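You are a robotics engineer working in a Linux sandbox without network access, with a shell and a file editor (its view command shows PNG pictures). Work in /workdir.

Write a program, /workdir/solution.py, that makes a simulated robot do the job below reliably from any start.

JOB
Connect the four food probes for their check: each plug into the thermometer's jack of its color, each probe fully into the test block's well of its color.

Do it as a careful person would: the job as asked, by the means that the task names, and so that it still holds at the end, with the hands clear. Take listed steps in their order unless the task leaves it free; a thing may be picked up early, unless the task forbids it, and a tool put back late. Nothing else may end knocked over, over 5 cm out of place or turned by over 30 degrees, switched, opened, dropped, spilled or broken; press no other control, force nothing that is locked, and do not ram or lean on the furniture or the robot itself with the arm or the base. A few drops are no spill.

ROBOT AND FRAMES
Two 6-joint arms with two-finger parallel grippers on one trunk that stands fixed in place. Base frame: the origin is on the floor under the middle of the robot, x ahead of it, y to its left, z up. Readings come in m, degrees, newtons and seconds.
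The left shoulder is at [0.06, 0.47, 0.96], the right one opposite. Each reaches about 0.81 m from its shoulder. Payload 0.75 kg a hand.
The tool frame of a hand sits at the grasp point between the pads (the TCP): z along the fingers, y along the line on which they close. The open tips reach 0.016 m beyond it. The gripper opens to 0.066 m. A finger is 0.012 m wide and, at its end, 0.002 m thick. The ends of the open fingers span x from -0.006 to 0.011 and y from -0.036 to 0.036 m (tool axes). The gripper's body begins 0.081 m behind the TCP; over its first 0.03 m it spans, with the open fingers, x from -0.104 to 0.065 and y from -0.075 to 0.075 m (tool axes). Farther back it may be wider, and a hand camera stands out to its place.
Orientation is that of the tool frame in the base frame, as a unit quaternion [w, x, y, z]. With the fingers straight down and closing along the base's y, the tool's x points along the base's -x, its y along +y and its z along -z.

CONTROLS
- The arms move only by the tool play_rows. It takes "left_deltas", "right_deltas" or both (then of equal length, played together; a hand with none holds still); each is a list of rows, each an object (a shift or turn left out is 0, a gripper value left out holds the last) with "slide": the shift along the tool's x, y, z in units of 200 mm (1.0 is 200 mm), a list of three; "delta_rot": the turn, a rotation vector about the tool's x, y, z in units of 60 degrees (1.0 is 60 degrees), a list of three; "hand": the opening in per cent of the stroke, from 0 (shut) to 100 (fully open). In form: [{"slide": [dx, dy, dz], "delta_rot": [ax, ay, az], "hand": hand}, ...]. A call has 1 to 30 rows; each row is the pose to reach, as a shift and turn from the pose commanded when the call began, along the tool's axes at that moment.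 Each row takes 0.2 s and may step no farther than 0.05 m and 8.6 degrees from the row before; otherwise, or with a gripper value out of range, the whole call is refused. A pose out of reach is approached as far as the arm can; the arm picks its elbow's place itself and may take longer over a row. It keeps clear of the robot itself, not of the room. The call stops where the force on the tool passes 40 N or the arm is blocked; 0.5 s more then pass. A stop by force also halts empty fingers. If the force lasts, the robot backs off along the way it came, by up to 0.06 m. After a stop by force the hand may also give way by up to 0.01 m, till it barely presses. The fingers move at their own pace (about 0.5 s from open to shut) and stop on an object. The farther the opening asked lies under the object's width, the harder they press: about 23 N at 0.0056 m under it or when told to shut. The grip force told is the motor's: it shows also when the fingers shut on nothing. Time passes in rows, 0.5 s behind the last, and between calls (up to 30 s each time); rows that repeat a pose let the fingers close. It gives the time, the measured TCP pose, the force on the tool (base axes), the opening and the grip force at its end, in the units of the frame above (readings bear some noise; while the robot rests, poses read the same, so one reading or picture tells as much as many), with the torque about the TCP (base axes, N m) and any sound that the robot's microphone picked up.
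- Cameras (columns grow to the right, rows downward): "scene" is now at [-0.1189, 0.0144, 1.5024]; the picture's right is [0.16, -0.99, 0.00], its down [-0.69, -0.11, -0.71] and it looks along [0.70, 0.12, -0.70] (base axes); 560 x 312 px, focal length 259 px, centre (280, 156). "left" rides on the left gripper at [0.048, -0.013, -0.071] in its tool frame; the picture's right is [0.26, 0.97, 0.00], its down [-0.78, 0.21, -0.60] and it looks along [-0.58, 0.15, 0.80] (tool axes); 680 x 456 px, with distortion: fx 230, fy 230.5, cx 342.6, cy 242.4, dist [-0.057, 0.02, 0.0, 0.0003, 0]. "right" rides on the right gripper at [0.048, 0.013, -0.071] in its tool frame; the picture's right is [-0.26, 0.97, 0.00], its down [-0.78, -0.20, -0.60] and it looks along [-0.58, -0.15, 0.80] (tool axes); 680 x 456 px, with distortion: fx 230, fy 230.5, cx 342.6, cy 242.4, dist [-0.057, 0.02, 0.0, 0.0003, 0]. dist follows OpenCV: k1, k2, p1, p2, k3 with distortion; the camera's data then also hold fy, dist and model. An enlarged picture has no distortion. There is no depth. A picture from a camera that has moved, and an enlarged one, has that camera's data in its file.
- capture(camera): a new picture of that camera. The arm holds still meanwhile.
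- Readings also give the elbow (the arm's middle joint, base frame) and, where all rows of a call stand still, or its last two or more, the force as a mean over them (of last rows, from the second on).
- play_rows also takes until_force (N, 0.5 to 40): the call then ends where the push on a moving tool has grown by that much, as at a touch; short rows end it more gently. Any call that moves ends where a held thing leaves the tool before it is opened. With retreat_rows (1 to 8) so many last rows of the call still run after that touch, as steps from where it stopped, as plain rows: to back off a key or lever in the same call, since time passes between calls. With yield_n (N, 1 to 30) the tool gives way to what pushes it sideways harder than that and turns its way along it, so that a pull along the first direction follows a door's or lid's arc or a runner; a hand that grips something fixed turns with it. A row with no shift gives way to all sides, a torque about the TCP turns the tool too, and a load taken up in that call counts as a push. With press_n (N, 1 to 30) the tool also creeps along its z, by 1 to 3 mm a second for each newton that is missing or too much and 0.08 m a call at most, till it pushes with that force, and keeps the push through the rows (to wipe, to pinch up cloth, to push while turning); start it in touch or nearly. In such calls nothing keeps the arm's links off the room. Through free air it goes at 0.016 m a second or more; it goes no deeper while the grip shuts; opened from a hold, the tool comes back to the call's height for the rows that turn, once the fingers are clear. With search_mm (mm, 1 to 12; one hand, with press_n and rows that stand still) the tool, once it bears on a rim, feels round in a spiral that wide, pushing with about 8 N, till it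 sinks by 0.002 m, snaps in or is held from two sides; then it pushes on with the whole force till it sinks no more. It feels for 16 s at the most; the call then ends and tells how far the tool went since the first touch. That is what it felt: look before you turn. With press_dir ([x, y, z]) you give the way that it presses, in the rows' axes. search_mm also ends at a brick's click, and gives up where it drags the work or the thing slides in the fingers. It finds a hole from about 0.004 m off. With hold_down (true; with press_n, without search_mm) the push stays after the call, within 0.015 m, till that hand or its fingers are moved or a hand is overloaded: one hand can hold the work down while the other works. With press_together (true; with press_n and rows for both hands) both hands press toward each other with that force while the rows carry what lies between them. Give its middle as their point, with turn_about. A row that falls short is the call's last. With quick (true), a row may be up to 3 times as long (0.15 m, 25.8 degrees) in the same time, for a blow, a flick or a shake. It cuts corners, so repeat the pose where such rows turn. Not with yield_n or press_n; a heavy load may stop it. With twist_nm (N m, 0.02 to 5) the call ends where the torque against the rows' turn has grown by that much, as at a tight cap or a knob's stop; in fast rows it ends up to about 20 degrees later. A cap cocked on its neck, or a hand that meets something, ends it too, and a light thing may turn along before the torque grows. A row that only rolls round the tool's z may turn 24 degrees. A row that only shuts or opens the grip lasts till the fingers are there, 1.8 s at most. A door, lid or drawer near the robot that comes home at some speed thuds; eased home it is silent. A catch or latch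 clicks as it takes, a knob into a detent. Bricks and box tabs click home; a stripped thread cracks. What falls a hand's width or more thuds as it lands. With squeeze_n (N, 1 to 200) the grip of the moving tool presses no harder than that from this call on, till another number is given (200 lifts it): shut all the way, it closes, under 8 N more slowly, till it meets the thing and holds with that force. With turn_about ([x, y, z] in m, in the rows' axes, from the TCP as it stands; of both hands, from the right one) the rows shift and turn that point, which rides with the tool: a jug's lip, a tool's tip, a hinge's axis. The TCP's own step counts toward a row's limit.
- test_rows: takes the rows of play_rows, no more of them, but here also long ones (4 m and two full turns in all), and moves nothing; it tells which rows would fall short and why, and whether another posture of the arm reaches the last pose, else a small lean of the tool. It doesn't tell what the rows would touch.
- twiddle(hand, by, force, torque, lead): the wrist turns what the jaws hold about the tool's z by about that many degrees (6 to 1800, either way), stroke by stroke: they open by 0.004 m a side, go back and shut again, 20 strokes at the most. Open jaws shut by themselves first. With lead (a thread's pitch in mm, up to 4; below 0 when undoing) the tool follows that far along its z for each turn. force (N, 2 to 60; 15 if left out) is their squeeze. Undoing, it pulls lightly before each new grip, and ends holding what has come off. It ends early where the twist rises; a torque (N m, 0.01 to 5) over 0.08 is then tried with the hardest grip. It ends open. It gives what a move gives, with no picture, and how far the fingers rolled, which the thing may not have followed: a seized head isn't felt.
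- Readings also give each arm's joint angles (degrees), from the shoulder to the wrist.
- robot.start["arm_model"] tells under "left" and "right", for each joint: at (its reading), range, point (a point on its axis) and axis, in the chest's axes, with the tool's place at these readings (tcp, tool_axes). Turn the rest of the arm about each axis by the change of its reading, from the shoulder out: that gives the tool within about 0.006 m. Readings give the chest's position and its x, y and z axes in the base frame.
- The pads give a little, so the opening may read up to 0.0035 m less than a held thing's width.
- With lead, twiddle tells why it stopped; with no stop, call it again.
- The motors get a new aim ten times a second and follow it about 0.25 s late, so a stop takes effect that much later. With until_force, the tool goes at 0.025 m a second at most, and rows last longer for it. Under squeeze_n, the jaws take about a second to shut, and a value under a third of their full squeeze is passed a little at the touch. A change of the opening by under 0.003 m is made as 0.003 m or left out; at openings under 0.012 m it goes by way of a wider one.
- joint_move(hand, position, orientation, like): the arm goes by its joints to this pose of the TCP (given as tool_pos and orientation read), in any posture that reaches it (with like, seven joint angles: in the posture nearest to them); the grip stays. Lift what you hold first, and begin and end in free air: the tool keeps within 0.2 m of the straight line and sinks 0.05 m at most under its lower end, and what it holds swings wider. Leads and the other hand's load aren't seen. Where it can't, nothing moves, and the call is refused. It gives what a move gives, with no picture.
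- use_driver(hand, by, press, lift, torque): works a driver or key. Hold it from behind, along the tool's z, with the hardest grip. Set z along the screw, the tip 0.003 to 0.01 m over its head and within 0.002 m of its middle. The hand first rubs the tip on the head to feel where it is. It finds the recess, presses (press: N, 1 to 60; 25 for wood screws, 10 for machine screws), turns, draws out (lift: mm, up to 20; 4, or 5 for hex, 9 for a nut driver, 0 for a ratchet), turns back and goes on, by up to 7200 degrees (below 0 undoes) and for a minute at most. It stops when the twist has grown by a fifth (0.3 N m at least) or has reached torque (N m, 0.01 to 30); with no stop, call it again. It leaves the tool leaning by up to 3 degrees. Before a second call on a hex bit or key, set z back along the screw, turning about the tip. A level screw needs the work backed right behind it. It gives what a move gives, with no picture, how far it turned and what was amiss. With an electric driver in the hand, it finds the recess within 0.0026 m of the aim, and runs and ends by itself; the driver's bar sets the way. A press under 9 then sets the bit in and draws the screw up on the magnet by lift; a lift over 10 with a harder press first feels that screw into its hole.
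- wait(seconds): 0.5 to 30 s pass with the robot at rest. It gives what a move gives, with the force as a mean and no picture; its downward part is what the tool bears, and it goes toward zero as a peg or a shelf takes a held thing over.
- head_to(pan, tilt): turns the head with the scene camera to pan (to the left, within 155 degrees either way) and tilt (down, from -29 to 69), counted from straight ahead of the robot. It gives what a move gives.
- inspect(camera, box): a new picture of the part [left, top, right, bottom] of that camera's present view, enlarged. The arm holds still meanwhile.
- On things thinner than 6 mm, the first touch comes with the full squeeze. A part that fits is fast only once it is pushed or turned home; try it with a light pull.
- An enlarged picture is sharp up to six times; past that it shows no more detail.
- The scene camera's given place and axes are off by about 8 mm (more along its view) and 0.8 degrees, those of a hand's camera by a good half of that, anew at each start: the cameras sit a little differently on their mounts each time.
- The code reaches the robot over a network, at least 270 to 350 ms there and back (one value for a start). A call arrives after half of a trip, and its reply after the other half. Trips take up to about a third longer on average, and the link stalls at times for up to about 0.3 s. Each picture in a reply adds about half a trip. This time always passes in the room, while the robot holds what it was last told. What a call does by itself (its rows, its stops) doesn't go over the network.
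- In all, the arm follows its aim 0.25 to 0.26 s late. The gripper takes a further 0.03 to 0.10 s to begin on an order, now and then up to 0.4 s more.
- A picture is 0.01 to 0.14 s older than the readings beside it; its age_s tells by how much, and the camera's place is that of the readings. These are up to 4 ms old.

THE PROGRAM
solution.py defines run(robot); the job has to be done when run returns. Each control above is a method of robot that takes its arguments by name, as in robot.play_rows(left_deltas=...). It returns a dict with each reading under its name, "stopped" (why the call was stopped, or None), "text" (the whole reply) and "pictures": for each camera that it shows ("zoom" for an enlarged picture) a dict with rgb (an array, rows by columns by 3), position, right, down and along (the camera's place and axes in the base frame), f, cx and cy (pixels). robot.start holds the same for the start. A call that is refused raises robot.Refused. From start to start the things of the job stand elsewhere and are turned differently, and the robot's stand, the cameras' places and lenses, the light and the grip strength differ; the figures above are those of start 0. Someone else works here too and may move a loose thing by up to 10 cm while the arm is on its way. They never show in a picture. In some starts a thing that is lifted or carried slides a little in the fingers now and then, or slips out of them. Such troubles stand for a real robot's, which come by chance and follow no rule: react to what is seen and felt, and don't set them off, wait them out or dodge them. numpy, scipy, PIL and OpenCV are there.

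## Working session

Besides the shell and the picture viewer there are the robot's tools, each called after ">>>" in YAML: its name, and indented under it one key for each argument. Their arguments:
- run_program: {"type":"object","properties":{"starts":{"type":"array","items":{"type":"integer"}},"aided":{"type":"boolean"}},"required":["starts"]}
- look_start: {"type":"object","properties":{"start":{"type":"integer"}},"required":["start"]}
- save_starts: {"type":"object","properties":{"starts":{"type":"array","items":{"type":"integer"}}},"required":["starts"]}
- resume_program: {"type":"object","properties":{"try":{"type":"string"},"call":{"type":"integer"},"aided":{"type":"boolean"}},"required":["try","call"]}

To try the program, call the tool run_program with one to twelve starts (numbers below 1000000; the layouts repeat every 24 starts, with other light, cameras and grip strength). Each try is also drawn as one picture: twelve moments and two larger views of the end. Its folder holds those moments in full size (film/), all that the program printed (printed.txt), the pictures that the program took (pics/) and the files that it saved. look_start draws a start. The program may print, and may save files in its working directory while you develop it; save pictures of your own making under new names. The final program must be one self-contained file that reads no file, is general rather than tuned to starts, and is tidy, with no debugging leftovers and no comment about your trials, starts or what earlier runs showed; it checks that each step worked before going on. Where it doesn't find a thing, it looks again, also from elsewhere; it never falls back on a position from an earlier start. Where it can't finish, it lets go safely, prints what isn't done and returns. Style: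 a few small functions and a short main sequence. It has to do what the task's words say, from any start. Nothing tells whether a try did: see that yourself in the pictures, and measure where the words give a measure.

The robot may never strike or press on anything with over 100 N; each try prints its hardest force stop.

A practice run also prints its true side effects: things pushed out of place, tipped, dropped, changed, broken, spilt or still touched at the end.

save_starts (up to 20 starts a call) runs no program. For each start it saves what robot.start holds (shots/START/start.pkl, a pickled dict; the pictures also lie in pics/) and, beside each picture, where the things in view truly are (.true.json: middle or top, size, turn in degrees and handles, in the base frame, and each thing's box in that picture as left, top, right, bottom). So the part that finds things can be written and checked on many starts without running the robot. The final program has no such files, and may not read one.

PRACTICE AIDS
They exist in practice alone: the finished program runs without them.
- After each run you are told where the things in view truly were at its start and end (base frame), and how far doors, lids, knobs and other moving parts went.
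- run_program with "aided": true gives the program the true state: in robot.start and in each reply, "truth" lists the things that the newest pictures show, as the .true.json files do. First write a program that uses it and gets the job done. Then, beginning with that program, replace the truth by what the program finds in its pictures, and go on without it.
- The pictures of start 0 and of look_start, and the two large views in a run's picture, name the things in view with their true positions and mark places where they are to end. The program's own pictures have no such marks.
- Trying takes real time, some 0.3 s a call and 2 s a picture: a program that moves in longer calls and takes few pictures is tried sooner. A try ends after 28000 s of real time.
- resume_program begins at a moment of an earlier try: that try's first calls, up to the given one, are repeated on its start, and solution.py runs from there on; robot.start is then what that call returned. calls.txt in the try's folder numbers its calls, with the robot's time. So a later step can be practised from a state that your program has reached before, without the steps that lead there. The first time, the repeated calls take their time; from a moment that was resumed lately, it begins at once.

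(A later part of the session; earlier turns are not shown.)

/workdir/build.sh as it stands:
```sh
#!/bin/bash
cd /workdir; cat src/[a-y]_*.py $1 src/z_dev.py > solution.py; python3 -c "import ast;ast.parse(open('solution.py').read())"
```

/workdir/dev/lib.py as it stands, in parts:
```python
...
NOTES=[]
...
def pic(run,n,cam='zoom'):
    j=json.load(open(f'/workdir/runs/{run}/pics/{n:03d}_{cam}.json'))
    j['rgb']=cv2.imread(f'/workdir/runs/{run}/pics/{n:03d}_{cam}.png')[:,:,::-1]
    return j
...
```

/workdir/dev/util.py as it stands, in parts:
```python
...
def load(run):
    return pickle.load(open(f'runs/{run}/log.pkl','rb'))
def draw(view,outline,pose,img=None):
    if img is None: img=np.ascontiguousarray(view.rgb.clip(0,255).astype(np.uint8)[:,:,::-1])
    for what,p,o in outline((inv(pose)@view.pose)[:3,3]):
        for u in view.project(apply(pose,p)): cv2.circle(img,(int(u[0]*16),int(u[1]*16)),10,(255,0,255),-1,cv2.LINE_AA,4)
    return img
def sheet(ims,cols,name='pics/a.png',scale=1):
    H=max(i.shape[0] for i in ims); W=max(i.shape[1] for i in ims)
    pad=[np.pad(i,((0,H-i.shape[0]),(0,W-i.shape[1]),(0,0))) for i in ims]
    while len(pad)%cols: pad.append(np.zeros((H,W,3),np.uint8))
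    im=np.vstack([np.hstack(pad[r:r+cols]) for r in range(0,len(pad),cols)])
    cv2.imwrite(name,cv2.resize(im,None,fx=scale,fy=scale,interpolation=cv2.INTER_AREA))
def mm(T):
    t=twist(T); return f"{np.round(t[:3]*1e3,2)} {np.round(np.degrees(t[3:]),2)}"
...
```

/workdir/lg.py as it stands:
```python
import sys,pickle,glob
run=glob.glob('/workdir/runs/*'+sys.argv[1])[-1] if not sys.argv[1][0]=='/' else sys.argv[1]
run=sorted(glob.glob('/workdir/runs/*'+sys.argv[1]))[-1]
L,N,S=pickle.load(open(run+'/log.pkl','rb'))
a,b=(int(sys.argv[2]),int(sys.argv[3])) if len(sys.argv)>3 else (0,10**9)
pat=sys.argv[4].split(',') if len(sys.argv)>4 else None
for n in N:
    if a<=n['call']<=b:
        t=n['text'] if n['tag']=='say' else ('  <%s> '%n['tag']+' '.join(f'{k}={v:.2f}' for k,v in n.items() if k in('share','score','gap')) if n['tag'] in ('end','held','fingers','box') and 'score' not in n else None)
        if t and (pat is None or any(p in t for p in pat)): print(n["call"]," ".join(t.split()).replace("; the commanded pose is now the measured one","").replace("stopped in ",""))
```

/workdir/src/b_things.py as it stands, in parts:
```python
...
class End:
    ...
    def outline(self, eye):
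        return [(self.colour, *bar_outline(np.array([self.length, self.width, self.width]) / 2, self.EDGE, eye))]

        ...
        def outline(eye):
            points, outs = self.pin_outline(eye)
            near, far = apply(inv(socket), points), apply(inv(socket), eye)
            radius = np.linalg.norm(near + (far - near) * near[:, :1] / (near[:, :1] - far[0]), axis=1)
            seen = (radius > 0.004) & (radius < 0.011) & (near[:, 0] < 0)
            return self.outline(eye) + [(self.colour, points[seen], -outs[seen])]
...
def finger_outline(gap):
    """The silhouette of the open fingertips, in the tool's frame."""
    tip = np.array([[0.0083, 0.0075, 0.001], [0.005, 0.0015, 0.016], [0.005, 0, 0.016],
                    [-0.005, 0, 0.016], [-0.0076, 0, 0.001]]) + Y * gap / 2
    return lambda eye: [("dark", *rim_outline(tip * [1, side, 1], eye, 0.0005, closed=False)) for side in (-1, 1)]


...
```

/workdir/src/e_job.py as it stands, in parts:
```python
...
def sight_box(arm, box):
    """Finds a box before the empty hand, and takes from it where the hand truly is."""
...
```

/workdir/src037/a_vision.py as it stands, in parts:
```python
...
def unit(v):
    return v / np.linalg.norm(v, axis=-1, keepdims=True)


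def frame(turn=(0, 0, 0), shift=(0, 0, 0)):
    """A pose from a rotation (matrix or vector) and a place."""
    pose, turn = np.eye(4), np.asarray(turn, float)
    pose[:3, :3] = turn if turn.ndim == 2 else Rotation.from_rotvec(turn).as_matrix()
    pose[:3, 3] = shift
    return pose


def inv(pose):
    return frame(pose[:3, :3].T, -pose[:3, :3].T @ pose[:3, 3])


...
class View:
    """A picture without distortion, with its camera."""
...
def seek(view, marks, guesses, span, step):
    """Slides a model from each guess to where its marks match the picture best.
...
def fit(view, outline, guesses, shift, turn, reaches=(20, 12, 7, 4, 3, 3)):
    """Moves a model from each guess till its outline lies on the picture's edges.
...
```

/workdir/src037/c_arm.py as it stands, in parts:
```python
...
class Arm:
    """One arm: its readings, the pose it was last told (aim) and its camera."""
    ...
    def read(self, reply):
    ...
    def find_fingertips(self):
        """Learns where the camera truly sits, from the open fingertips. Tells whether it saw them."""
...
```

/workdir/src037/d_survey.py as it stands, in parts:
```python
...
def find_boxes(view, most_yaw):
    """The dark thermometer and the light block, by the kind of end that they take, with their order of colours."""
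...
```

```bash
cd /workdir && cp solution.py release040.py && cp -r src src040 && ./build.sh && cat > rv.py <<'E'
import sys,glob,cv2,numpy as np
run=sys.argv[1]; calls=[]
for part in sys.argv[2].split(','):
    a,*b=part.split('-'); calls+=range(int(a),int(b[0] if b else a)+1)
cols=int(sys.argv[3]); sc=float(sys.argv[4])
C=[l.split() for l in open(f'/workdir/runs/{run}/calls.txt')]
fs=sorted((f for f in glob.glob(f'/workdir/runs/{run}/pics/*.png') if not f.split('/')[-1].startswith('000')),key=lambda f:int(f.split('/')[-1].split('_')[0]))
pc=[int(c[0]) for c in C if c[-1] in('inspect','capture')]
ims=[]
for c,f in zip(pc,fs):
    if c in calls and 'scene' not in f:
        im=cv2.imread(f); im=cv2.resize((255*(im/255)**.8).astype(np.uint8),(int(680*sc),int(456*sc)),interpolation=cv2.INTER_AREA)
        cv2.putText(im,str(c),(3,16),0,.6,(255,255,0),2); ims.append(im)
while len(ims)%cols: ims.append(ims[0]*0)
cv2.imwrite('/workdir/pics/a.png',np.vstack([np.hstack(ims[i:i+cols]) for i in range(0,len(ims),cols)]))
E
python3 rv.py 040_start177 5-73 4 0.55; cp pics/a.png pics/b.png; python3 rv.py 040_start243 300-356 4 0.55
```

```text
(no output)
```

View /workdir/pics/b.png

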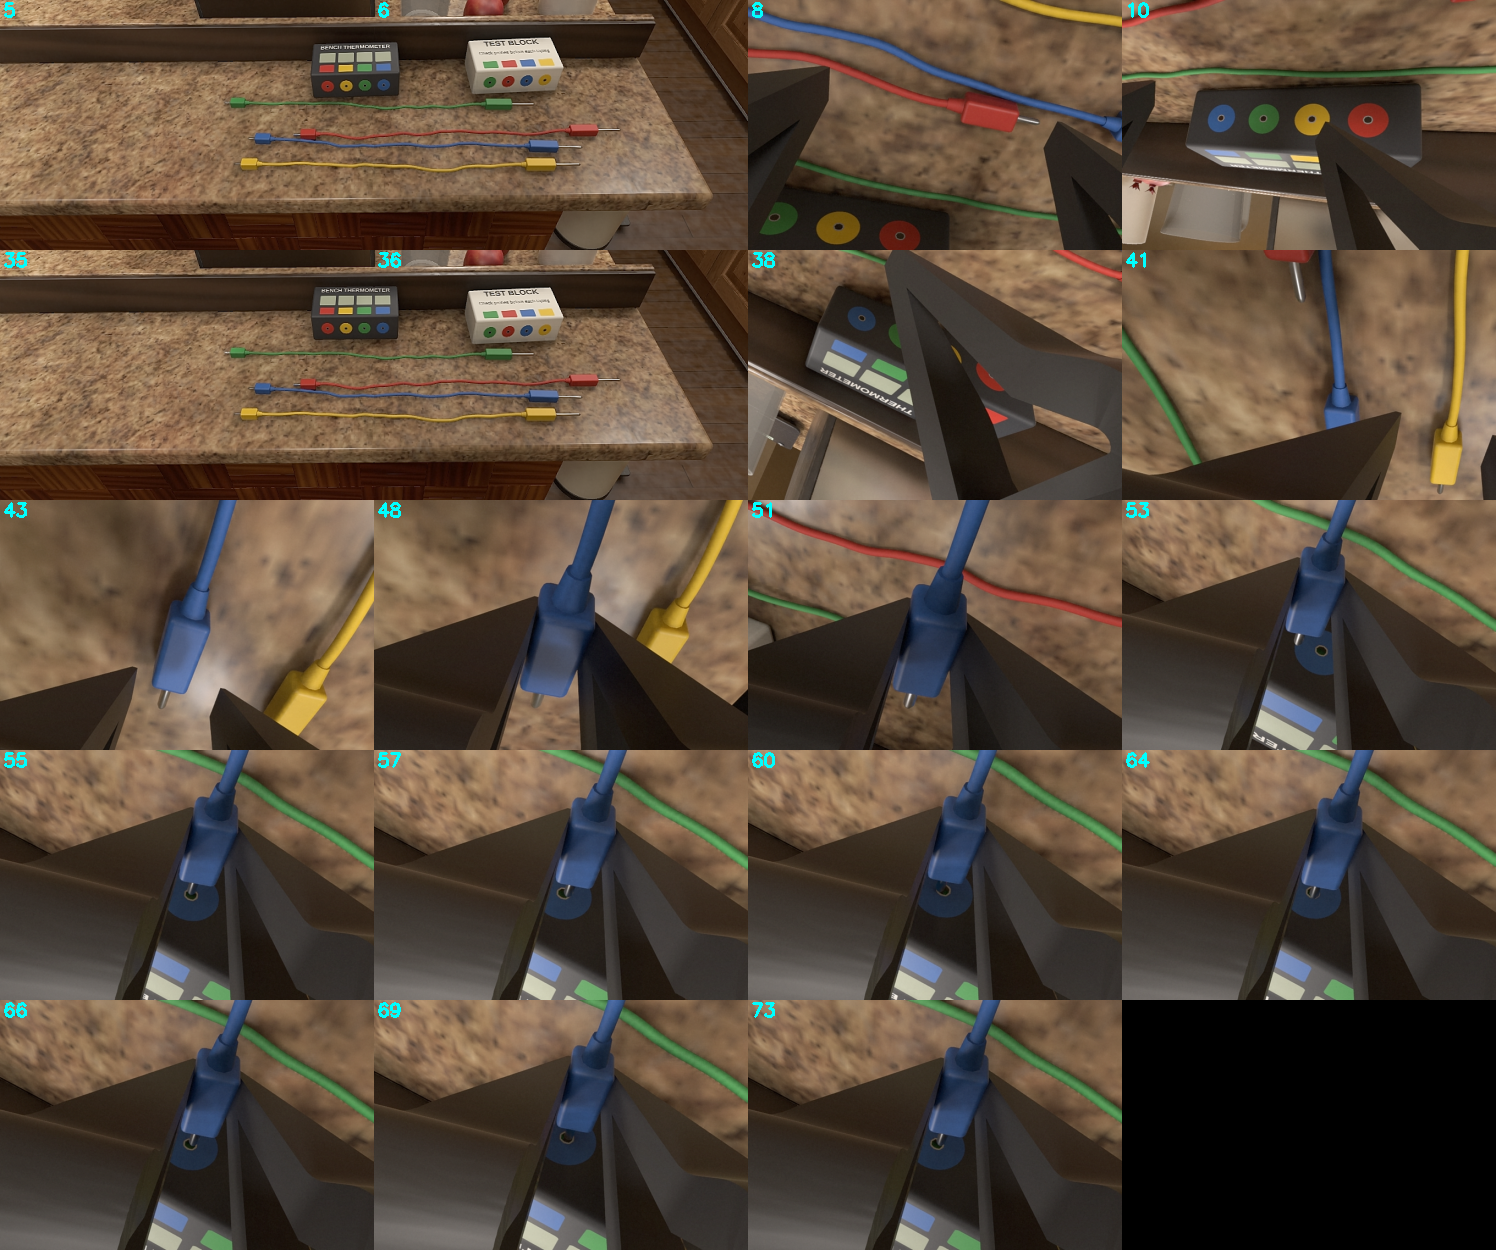

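View /workdir/pics/a.png

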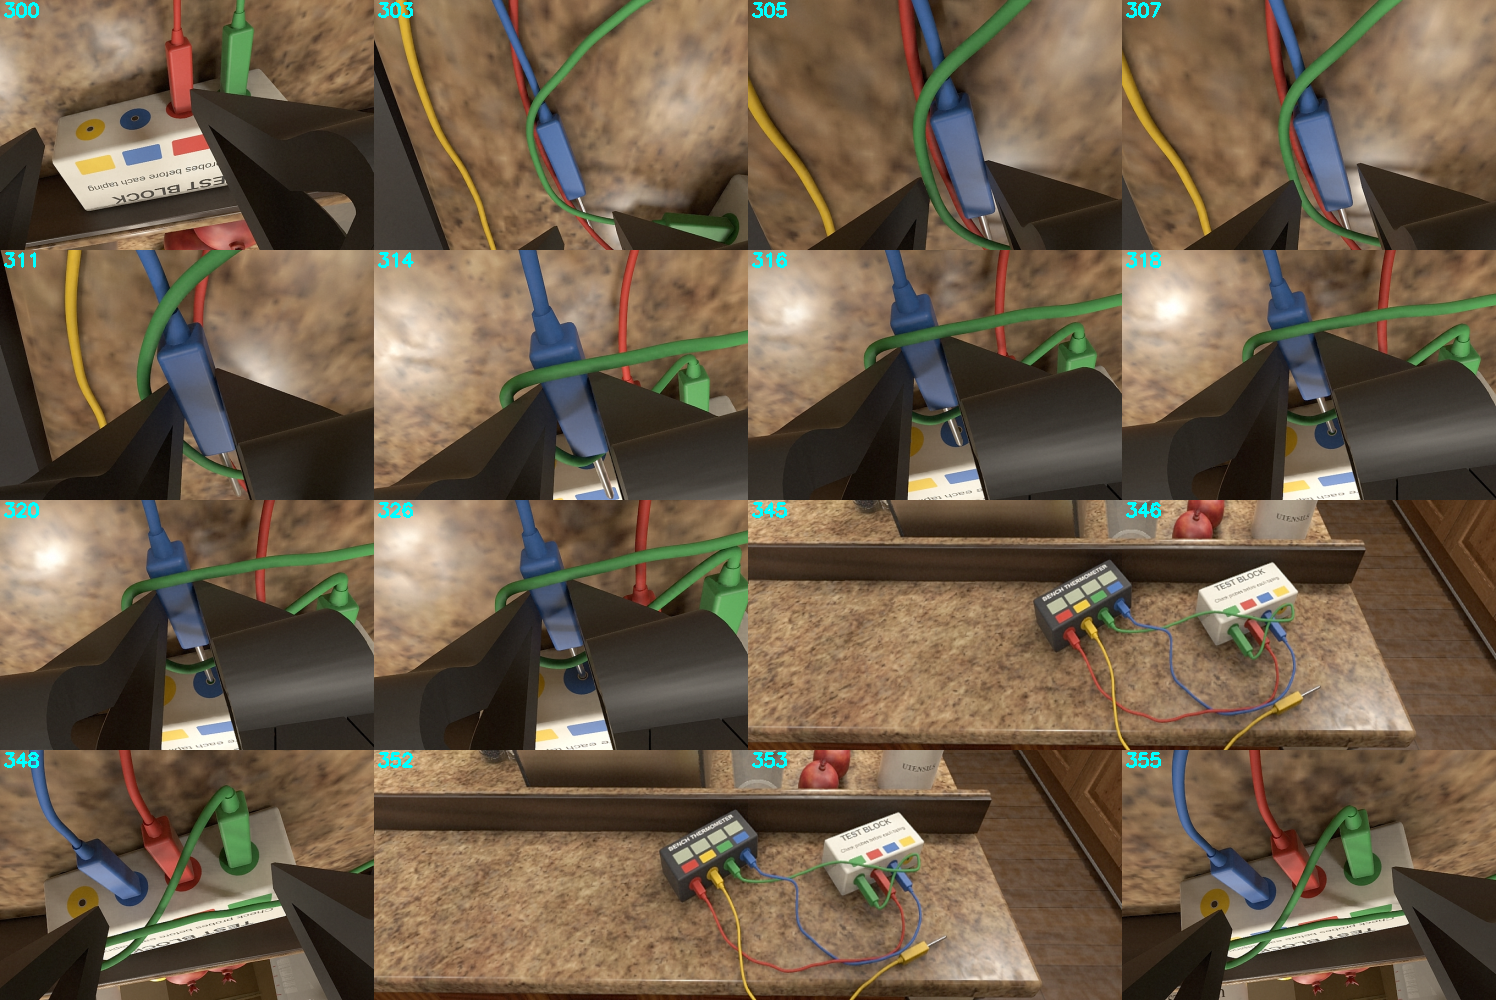

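```bash
cd /workdir && cat dev/util.py | head -40; cat runs/040_start177/pics/010_zoom.json | head -c 900; echo; cat runs/040_start177/pics/000_left.json | head -c 900
```

```text
import pickle
np.set_printoptions(precision=4,suppress=True,linewidth=200)
def load(run):
    return pickle.load(open(f'runs/{run}/log.pkl','rb'))
def draw(view,outline,pose,img=None):
    if img is None: img=np.ascontiguousarray(view.rgb.clip(0,255).astype(np.uint8)[:,:,::-1])
    for what,p,o in outline((inv(pose)@view.pose)[:3,3]):
        for u in view.project(apply(pose,p)): cv2.circle(img,(int(u[0]*16),int(u[1]*16)),10,(255,0,255),-1,cv2.LINE_AA,4)
    return img
def sheet(ims,cols,name='pics/a.png',scale=1):
    H=max(i.shape[0] for i in ims); W=max(i.shape[1] for i in ims)
    pad=[np.pad(i,((0,H-i.shape[0]),(0,W-i.shape[1]),(0,0))) for i in ims]
    while len(pad)%cols: pad.append(np.zeros((H,W,3),np.uint8))
    im=np.vstack([np.hstack(pad[r:r+cols]) for r in range(0,len(pad),cols)])
    cv2.imwrite(name,cv2.resize(im,None,fx=scale,fy=scale,interpolation=cv2.INTER_AREA))
def mm(T):
    t=twist(T); return f"{np.round(t[:3]*1e3,2)} {np.round(np.degrees(t[3:]),2)}"
def show(trace,pad=25,scale=3,gain=1.0):
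    v=trace[0][0]; px=np.vstack([t[2] for t in trace]); px=px[v.holds(px)]; lo=np.maximum(px.min(0)-pad,0).astype(int); hi=np.minimum(px.max(0)+pad,v.size).astype(int)
    im=np.ascontiguousarray((255*(v.rgb/255).clip(0,1)**gain).astype(np.uint8)[lo[1]:hi[1],lo[0]:hi[0],::-1]); im=cv2.resize(im,None,fx=scale,fy=scale,interpolation=cv2.INTER_CUBIC)
    for _,what,p,n,g,c in trace:
        for a,b,w in zip(p,p+n*g[:,None],c):
            cv2.circle(im,tuple(((a-lo+.5)*scale*16-8).astype(int)),14,(255,0,255),-1,cv2.LINE_AA,4)
            if w>.2: cv2.circle(im,tuple(((b-lo+.5)*scale*16-8).astype(int)),14,(0,255,0),-1,cv2.LINE_AA,4)
    return im
{"position": [0.3089, 0.083, 1.0707], "right": [-0.2548, 0.967, -0.0027], "down": [0.7769, 0.2063, 0.5948], "along": [0.5757, 0.1494, -0.8039], "f": 609.4, "cx": 361.3, "cy": 297.2, "age_s": 0.031}
{"position": [0.2291, 0.0687, 1.2133], "right": [-0.2524, 0.9675, 0.0176], "down": [0.7816, 0.193, 0.5931], "along": [0.5704, 0.1634, -0.8049], "f": 230.0, "cx": 342.6, "cy": 242.4, "fy": 230.5, "dist": [-0.057, 0.02, 0.0, 0.0003, 0], "model": "radial", "age_s": 0.046}
```

>>> run_program:
  starts: [177,243]

```text
start 177: the program ran to its end; ended at 589 s after 392 calls; force stops 0; side effects: none; picture: runs/041_start177/film.png
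truly, at the start (base frame, m): yellow lead middle [0.327, -0.031, 0.913]; yellow plug middle [0.33, 0.219, 0.916], turned -71.0 degrees; yellow probe middle [0.324, -0.308, 0.917], turned -150.0 degrees; blue lead middle [0.367, -0.046, 0.913]; blue plug middle [0.378, 0.204, 0.916], turned -84.0 degrees; blue probe middle [0.357, -0.322, 0.917], turned -156.0 degrees; red lead middle [0.387, -0.128, 0.913]; red plug middle [0.386, 0.122, 0.916], turned -115.0 degrees; red probe middle [0.388, -0.404, 0.917], turned -41.0 degrees; green lead middle [0.45, 0.016, 0.913]; green plug middle [0.454, 0.266, 0.916], turned -64.0 degrees; green probe middle [0.445, -0.26, 0.917], turned -104.0 degrees; bench thermometer middle [0.506, 0.034, 0.938], turned -89.0 degrees; test block middle [0.513, -0.278, 0.938], turned -88.0 degrees; pomegranate middle [0.65, -0.245, 0.954], turned -90.0 degrees; measuring jug middle [0.675, -0.11, 0.982], turned 20.0 degrees
truly, at the end (base frame, m): yellow lead middle [0.38, -0.132, 0.931]; yellow plug middle [0.474, 0.053, 0.94], turned -55.0 degrees; yellow probe middle [0.478, -0.331, 0.94], turned -90.0 degrees; blue lead middle [0.348, -0.164, 0.926]; blue plug middle [0.474, -0.019, 0.94], turned -89.0 degrees; blue probe middle [0.478, -0.295, 0.94], turned -171.0 degrees; red lead middle [0.37, -0.083, 0.92]; red plug middle [0.474, 0.089, 0.94], turned -76.0 degrees; red probe middle [0.478, -0.259, 0.94], turned -162.0 degrees; green lead middle [0.354, -0.113, 0.927]; green plug middle [0.474, 0.017, 0.94], turned -90.0 degrees; green probe middle [0.478, -0.223, 0.94], turned -90.0 degrees; test block middle [0.524, -0.277, 0.938], turned -90.0 degrees
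truly, parts that move: steel roll-top box lid turns from 0 (shut) to 78 (open) degrees: -0 at the start, -0 to -0 on the way, -0 at the end
All plugs and probes are seated.

start 243: the program ran to its end; ended at 686 s after 437 calls; force stops 1, the hardest at 40 N; side effects: none; picture: runs/041_start243/film.png
truly, at the start (base frame, m): yellow lead middle [0.264, 0.003, 0.913]; yellow plug middle [0.262, 0.253, 0.916], turned -70.0 degrees; yellow probe middle [0.266, -0.274, 0.917], turned -149.0 degrees; blue lead middle [0.334, 0.099, 0.913]; blue plug middle [0.331, 0.342, 0.916], turned -100.0 degrees; blue probe middle [0.319, -0.171, 0.917], turned -147.0 degrees; red lead middle [0.348, -0.063, 0.914]; red plug middle [0.321, 0.183, 0.916], turned -116.0 degrees; red probe middle [0.335, -0.337, 0.917], turned -11.0 degrees; green lead middle [0.395, 0.028, 0.913]; green plug middle [0.413, 0.277, 0.916], turned -64.0 degrees; green probe middle [0.374, -0.248, 0.917], turned -107.0 degrees; bench thermometer middle [0.458, 0.117, 0.938], turned -92.0 degrees; test block middle [0.467, -0.2, 0.938], turned -93.0 degrees; pomegranate middle [0.6, -0.145, 0.954], turned -90.0 degrees; measuring jug middle [0.625, -0.01, 0.982], turned 20.0 degrees
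truly, at the end (base frame, m): yellow lead middle [0.334, -0.059, 0.931]; yellow plug middle [0.424, 0.133, 0.94], turned -34.0 degrees; yellow probe middle [0.428, -0.255, 0.94], turned -101.0 degrees; blue lead middle [0.333, -0.061, 0.924]; blue plug middle [0.424, 0.061, 0.94], turned -93.0 degrees; blue probe middle [0.428, -0.219, 0.94], turned 78.0 degrees; red lead middle [0.323, -0.006, 0.92]; red plug middle [0.424, 0.169, 0.94], turned -65.0 degrees; red probe middle [0.428, -0.183, 0.94], turned -119.0 degrees; green lead middle [0.354, -0.022, 0.921]; green plug middle [0.424, 0.097, 0.94], turned -70.0 degrees; green probe middle [0.428, -0.148, 0.94], turned -120.0 degrees; test block middle [0.474, -0.201, 0.938], turned -90.0 degrees
truly, parts that move: steel roll-top box lid turns from 0 (shut) to 78 (open) degrees: -0 at the start, -0 to -0 on the way, -0 at the end
blue probe: stopped in row 1 (right hand): the force on the tool passed its limit at 40 N (the readings are from after the stop); the commanded pose is now the measured one
blue probe: another lead is caught on it
All plugs and probes are seated.
```

```bash
cd /workdir && cat > t_cal.py <<'E'
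exec(open('dev/lib.py').read())
L,N,S=load('041_start177')
w,x,y,z=S['left_orientation']; T0=frame(Rotation.from_quat([x,y,z,w]).as_matrix(),S['left_tool_pos'])
p=S['pictures']['left']; mount=inv(T0)@frame(Rotation.from_matrix(np.c_[p['right'],p['down'],p['along']]).as_matrix(),p['position'])
ims=[]
for run in ('040_start177','041_start177'):
    view=View(pic(run,10)); view.pose=mount; outline=finger_outline(0.0659)
    marks = [("dark", points - side * 0.0007 * outs, side) for _, points, outs in outline(view.eye) for side in (-1, 1)]
    guesses = [frame(shift=unit(0.016 * Z - view.eye) * depth) for depth in np.arange(-0.012, 0.013, 0.003)]
    p0, sc = seek(view, marks, guesses, 0.02, 0.0008)
    pose, share = fit(view, outline, [p0], 0.005, 0.01, (14, 10, 6, 4, 3, 3))
    print(run,mm(p0),sc,mm(pose),share)
    ims.append(draw(view,outline,pose))
sheet(ims,2)
E
python3 t_cal.py
```

```text
040_start177 [ 4.8 -0.8 -0. ] [0. 0. 0.] 1.2575228 [ 4.24 -0.66  0.69] [-0.23  0.47 -0.55] 0.9834010905005979
041_start177 [ 4.8 -0.8 -0. ] [0. 0. 0.] 1.2592578 [ 4.24 -0.66  0.69] [-0.23  0.46 -0.55] 0.9817264113229537
```

View /workdir/pics/a.png

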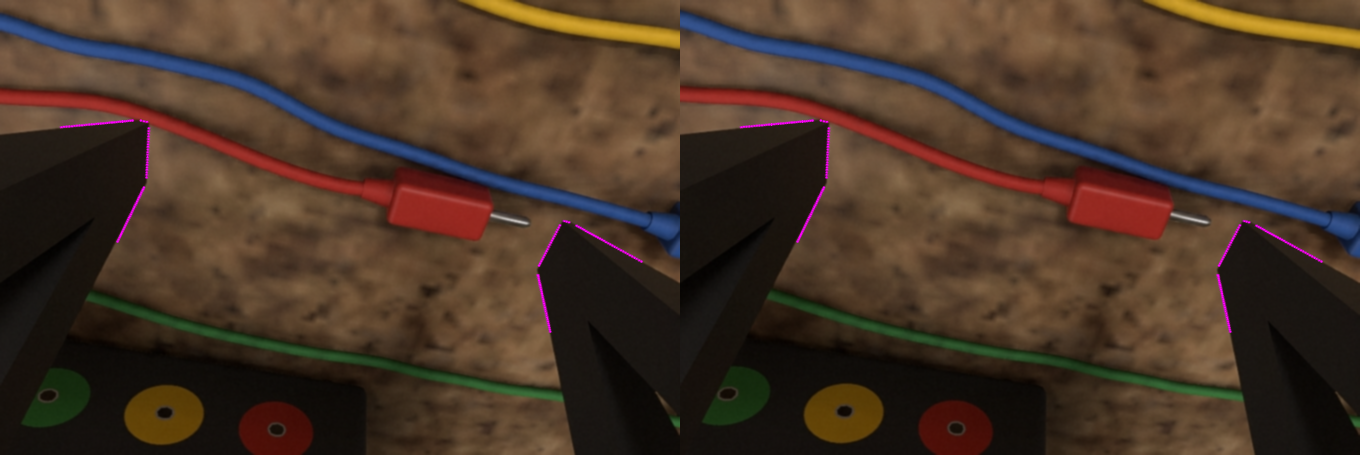

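```bash
cd /workdir && cat > t_box.py <<'E'
exec(open('dev/lib.py').read())
L,N,S=load('041_start177')
run='040_start177'
C=[l.split() for l in open(f'/workdir/runs/{run}/calls.txt')]
fs=sorted((f for f in glob.glob(f'/workdir/runs/{run}/pics/*.png') if not f.split('/')[-1].startswith('000')),key=lambda f:int(f.split('/')[-1].split('_')[0]))
F=dict(zip([int(c[0]) for c in C if c[-1] in('inspect','capture')],fs))
def P(c):
    j=json.load(open(F[c][:-3]+'json')); j['rgb']=cv2.imread(F[c])[:,:,::-1]; return j
class R:
    start={**S,'pictures':{n:{**p,'rgb':np.zeros((456,680,3))} for n,p in S['pictures'].items()}}
    def inspect(s,**k): return {'pictures':{'zoom':P(s.c)}}
r=R(); arm=Arm(r,'left')
def over(c): return View({**P(c),'rgb':np.hstack([P(c)['rgb'],P(c+1)['rgb']])})
r.c=8; arm.find_fingertips()
ims=[]
def box_at(c,cs):
    b=find_boxes(over(cs),40)['plug']; r.c=c; arm.gap=0.0659
    try: sight_box(arm,b)
    except Trouble as t: print(t)
    n=NOTES[-1]; print(c,mm(b.pose),round(n['share'],2),'offset',arm.offset*1e3,'skew',mm(frame(arm.skew)))
    ims.append(draw(n['view'],n['outline'],n['pose']))
if __name__=='__main__':
    box_at(10,5); box_at(38,35)
    sc=[c for c in F if 'scene' in F[c]]
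    print(sc)
    for s in sc[2:12]:
        nxt=min(c for c in F if c>s+2); box_at(nxt,s+1)
    sheet(ims,4,scale=.55)
    print([n['text'] for n in N if n['tag']=='say' and n['text'].startswith('box')][:6])
E
python3 t_box.py
```

```text
10 [460.33  36.65 940.  ] [0.   0.   1.82] 0.88 offset [-13.7797  -3.6694  -0.0636] skew [0. 0. 0.] [-0.04 -1.51 -0.57]
38 [477.64  38.07 940.  ] [0.   0.   0.39] 0.87 offset [-12.7482  -2.7882   0.6614] skew [0. 0. 0.] [-0.21 -1.63 -0.36]
[4, 34, 117, 162, 175, 191, 278, 291, 377, 390, 406, 422, 514, 527, 612, 625, 641, 657, 742, 755, 774, 861, 884, 924, 966, 1010, 1055]
121 [477.63  38.06 940.  ] [0.   0.   0.39] 0.99 offset [-11.772   11.4362  -3.8816] skew [0. 0. 0.] [ 1.17 -1.29 -1.45]
166 [477.6   38.06 940.  ] [0.   0.   0.32] 0.91 offset [-12.2286  -3.0486  -0.1269] skew [0. 0. 0.] [-0.06 -1.56 -0.33]
179 [477.6   38.07 940.  ] [0.   0.   0.32] 0.85 offset [27.3494 -4.8631 -4.9273] skew [0. 0. 0.] [ 1.38  2.61 -3.8 ]
195 [477.6   38.07 940.  ] [0.   0.   0.32] 0.95 offset [-12.3168  -2.6715  -0.2671] skew [0. 0. 0.] [-0.05 -1.51 -0.54]
282 [477.6   38.07 940.  ] [0.   0.   0.33] 0.95 offset [-12.1535  -2.7342  -0.5222] skew [0. 0. 0.] [-0.01 -1.54 -0.48]
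295 [477.6   38.06 940.  ] [0.   0.   0.32] 0.97 offset [-12.2045  -2.4478  -0.4926] skew [0. 0. 0.] [ 0.02 -1.58 -0.55]
381 [477.6   38.05 940.  ] [0.   0.   0.32] 0.97 offset [-12.2077  -2.3623  -0.7637] skew [0. 0. 0.] [-0.   -1.54 -0.57]
394 [477.6   38.05 940.  ] [0.   0.   0.31] 0.91 offset [-19.6611   9.6186   0.984 ] skew [0. 0. 0.] [-0.53 -2.87 -2.09]
410 [477.6   38.05 940.  ] [0.   0.   0.32] 0.9 offset [-17.3961  10.269    0.9584] skew [0. 0. 0.] [-0.6  -2.69 -2.33]
426 [477.6   38.05 940.  ] [0.   0.   0.32] 0.89 offset [-19.5467  29.43     3.7662] skew [0. 0. 0.] [-2.25 -2.93 -4.96]
['box [12.4  4.3 -2.5] [0.1 1.5 0.6] offset [-13.  -4.  -0.] skew [0. 0. 0.] [-0.1 -1.5 -0.6]', 'box [-1.6 -1.2 -0.6] [-0.1  0.2 -0.8] offset [-11.  -3.   0.] skew [0. 0. 0.] [ 0.  -1.7  0.2]', 'box [ 0.3 -0.2  0.5] [-0.1 -0.   0.1] offset [-12.  -3.  -0.] skew [0. 0. 0.] [ 0.1 -1.7  0.1]', 'box [ 0.4 -0.4  0.6] [-0.1 -0.1  0.1] offset [-12.  -3.  -1.] skew [0. 0. 0.] [ 0.2 -1.6 -0. ]', 'box [ 0.3 -0.1 -0.2] [-0.  0. -0.] offset [-12.  -3.  -0.] skew [0. 0. 0.] [ 0.2 -1.6 -0. ]', 'box [  6.8 -10.9  -2.3] [-1.6  1.2  0.3] offset [-8.  9.  1.] skew [0. 0. 0.] [ 1.7 -1.1 -0.3]']
```

View /workdir/pics/a.png

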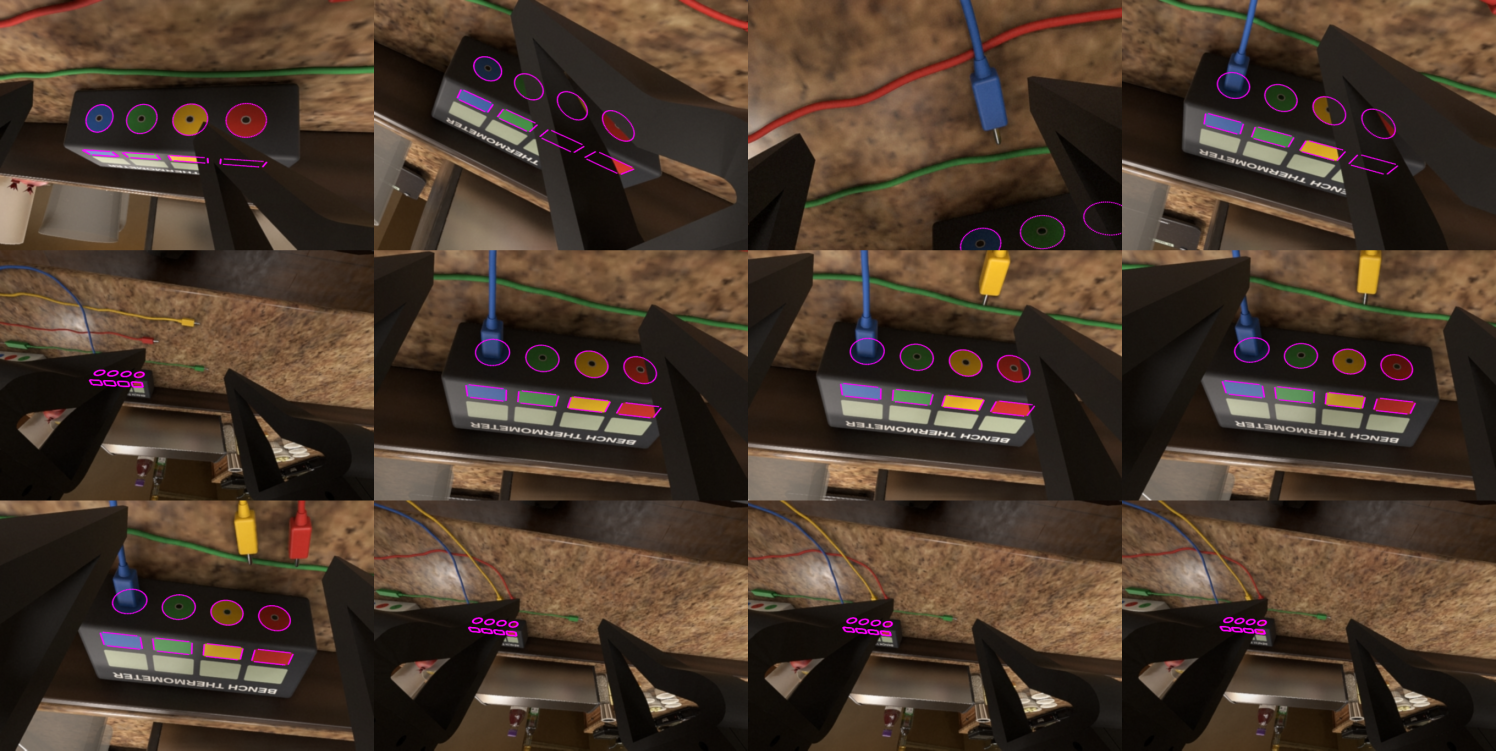

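```bash
cd /workdir && for r in 040 041; do cut -c1-130 runs/${r}_start177/pics/000_left.json; echo; done; python3 lg.py 041_start177 30 75; python3 rv.py 041_start177 38-62 4 0.5; cp pics/a.png pics/b.png; python3 rv.py 040_start177 166-225 5 0.45
```

```text
{"position": [0.2291, 0.0687, 1.2133], "right": [-0.2524, 0.9675, 0.0176], "down": [0.7816, 0.193, 0.5931], "along": [0.5704, 0.16

{"position": [0.2291, 0.0687, 1.2133], "right": [-0.2524, 0.9675, 0.0176], "down": [0.7816, 0.193, 0.5931], "along": [0.5704, 0.16

35 rest plug 0.0011 False
35 plan blue plug left 15 23 [0. 0. 0.] [-20. 0. 0.] at [-104.9 164.1 -23.5] [ 0. 0. 86.1]
37 <box> share=0.98
37 box [-1.6 -1.2 -0.6] [-0.1 0.2 -0.8] offset [-11. -3. 0.] skew [0. 0. 0.] [ 0. -1.7 0.2]
40 <end> share=0.91
40 end [6.7 3.2 0.1] [-0.6 -1. 2.1]
40 tail 1.0 0.0
40 crowd [-0.005 -0.001 -0.008] [0.0, 0.0, 0.0]
40 lean [0. 0. 0.] [0. 0. 0.]
42 <end> share=0.93
42 end [-0.6 0.7 1.3] [-1.9 -0.7 -0.2]
42 aside -0.4
43 settle [ 0.5 -0.6 0.8] [ 0. 0. -0.2] [0.2 0. 4.5]
44 gap 0.0119
46 <held> share=0.78 gap=11.90
46 hold [-1.9 -1. -0.1] [-0.2 -0.6 -0.1]
46 tips -3.1 -4.9
49 <held> share=0.69 gap=11.90
49 hold [-0.1 -0. 0.2] [-0.2 0.2 0.1]
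49 tips -3.0 -5.1
51 pin [-18. -9.1 12. ] [-19.9 -0. -0. ] slip [ 0.1 -0. -0.2] [ 0. -0.1 0. ] 0.94 0.79
53 pin [-7.8 2.5 5.7] [-19.8 -0.4 -0. ] slip [ 0. 0. -0.] [ 0.1 -0.1 -0. ] 0.97 0.67
53 miss [ 0. 0.7 -0.2]
55 push [ 1. -0.8 -0.2] [ 1.1 0.6 -0.3] 0.028
56 push [ 1.9 -1.6 -0.5] [-1. 0.4 0.5] 0.028
57 push [ 3.3 -1.8 0.1] [-1.2 0.7 -1. ] 0.027
58 push [ 4.5 -1.7 0.3] [-3.3 2.8 -0.2] 0.026
59 push [ 7.7 -1.9 0.4] [-2.4 -1.2 -0.1] 0.025
60 pin [ 8. -0.2 -0.5] [-19.9 -0.3 -0.2] slip [ 0. -0. -0.] [-0.1 -0.1 -0.2] 0.9 0.62
61 push [ 8.4 -1.9 0.4] [-3.7 4.3 2.4] 0.022
62 push [ 9.4 -2.2 0.5] [-4.5 3.7 2.7] 0.022
63 push [13. -2. 0.3] [-7. 3.2 1.5] snap 0.021
63 thrust 15
64 push [14.8 -2.2 0.1] [-1.9 -3.7 11.4] 0.019
65 ease [14.4 -1.9 0.4] [-2.7 3.6 0.1]
73 rest plug 0.0011 False
73 plan green plug left 15 13 [0. 0. 0.] [-10. 0. 0.] at [-29.4 225.5 -23.5] [ 0. 0. 86.1]
75 <box> share=0.99
75 box [ 0.3 -0.2 0.5] [-0.1 -0. 0.1] offset [-12. -3. -0.] skew [0. 0. 0.] [ 0.1 -1.7 0.1]
```

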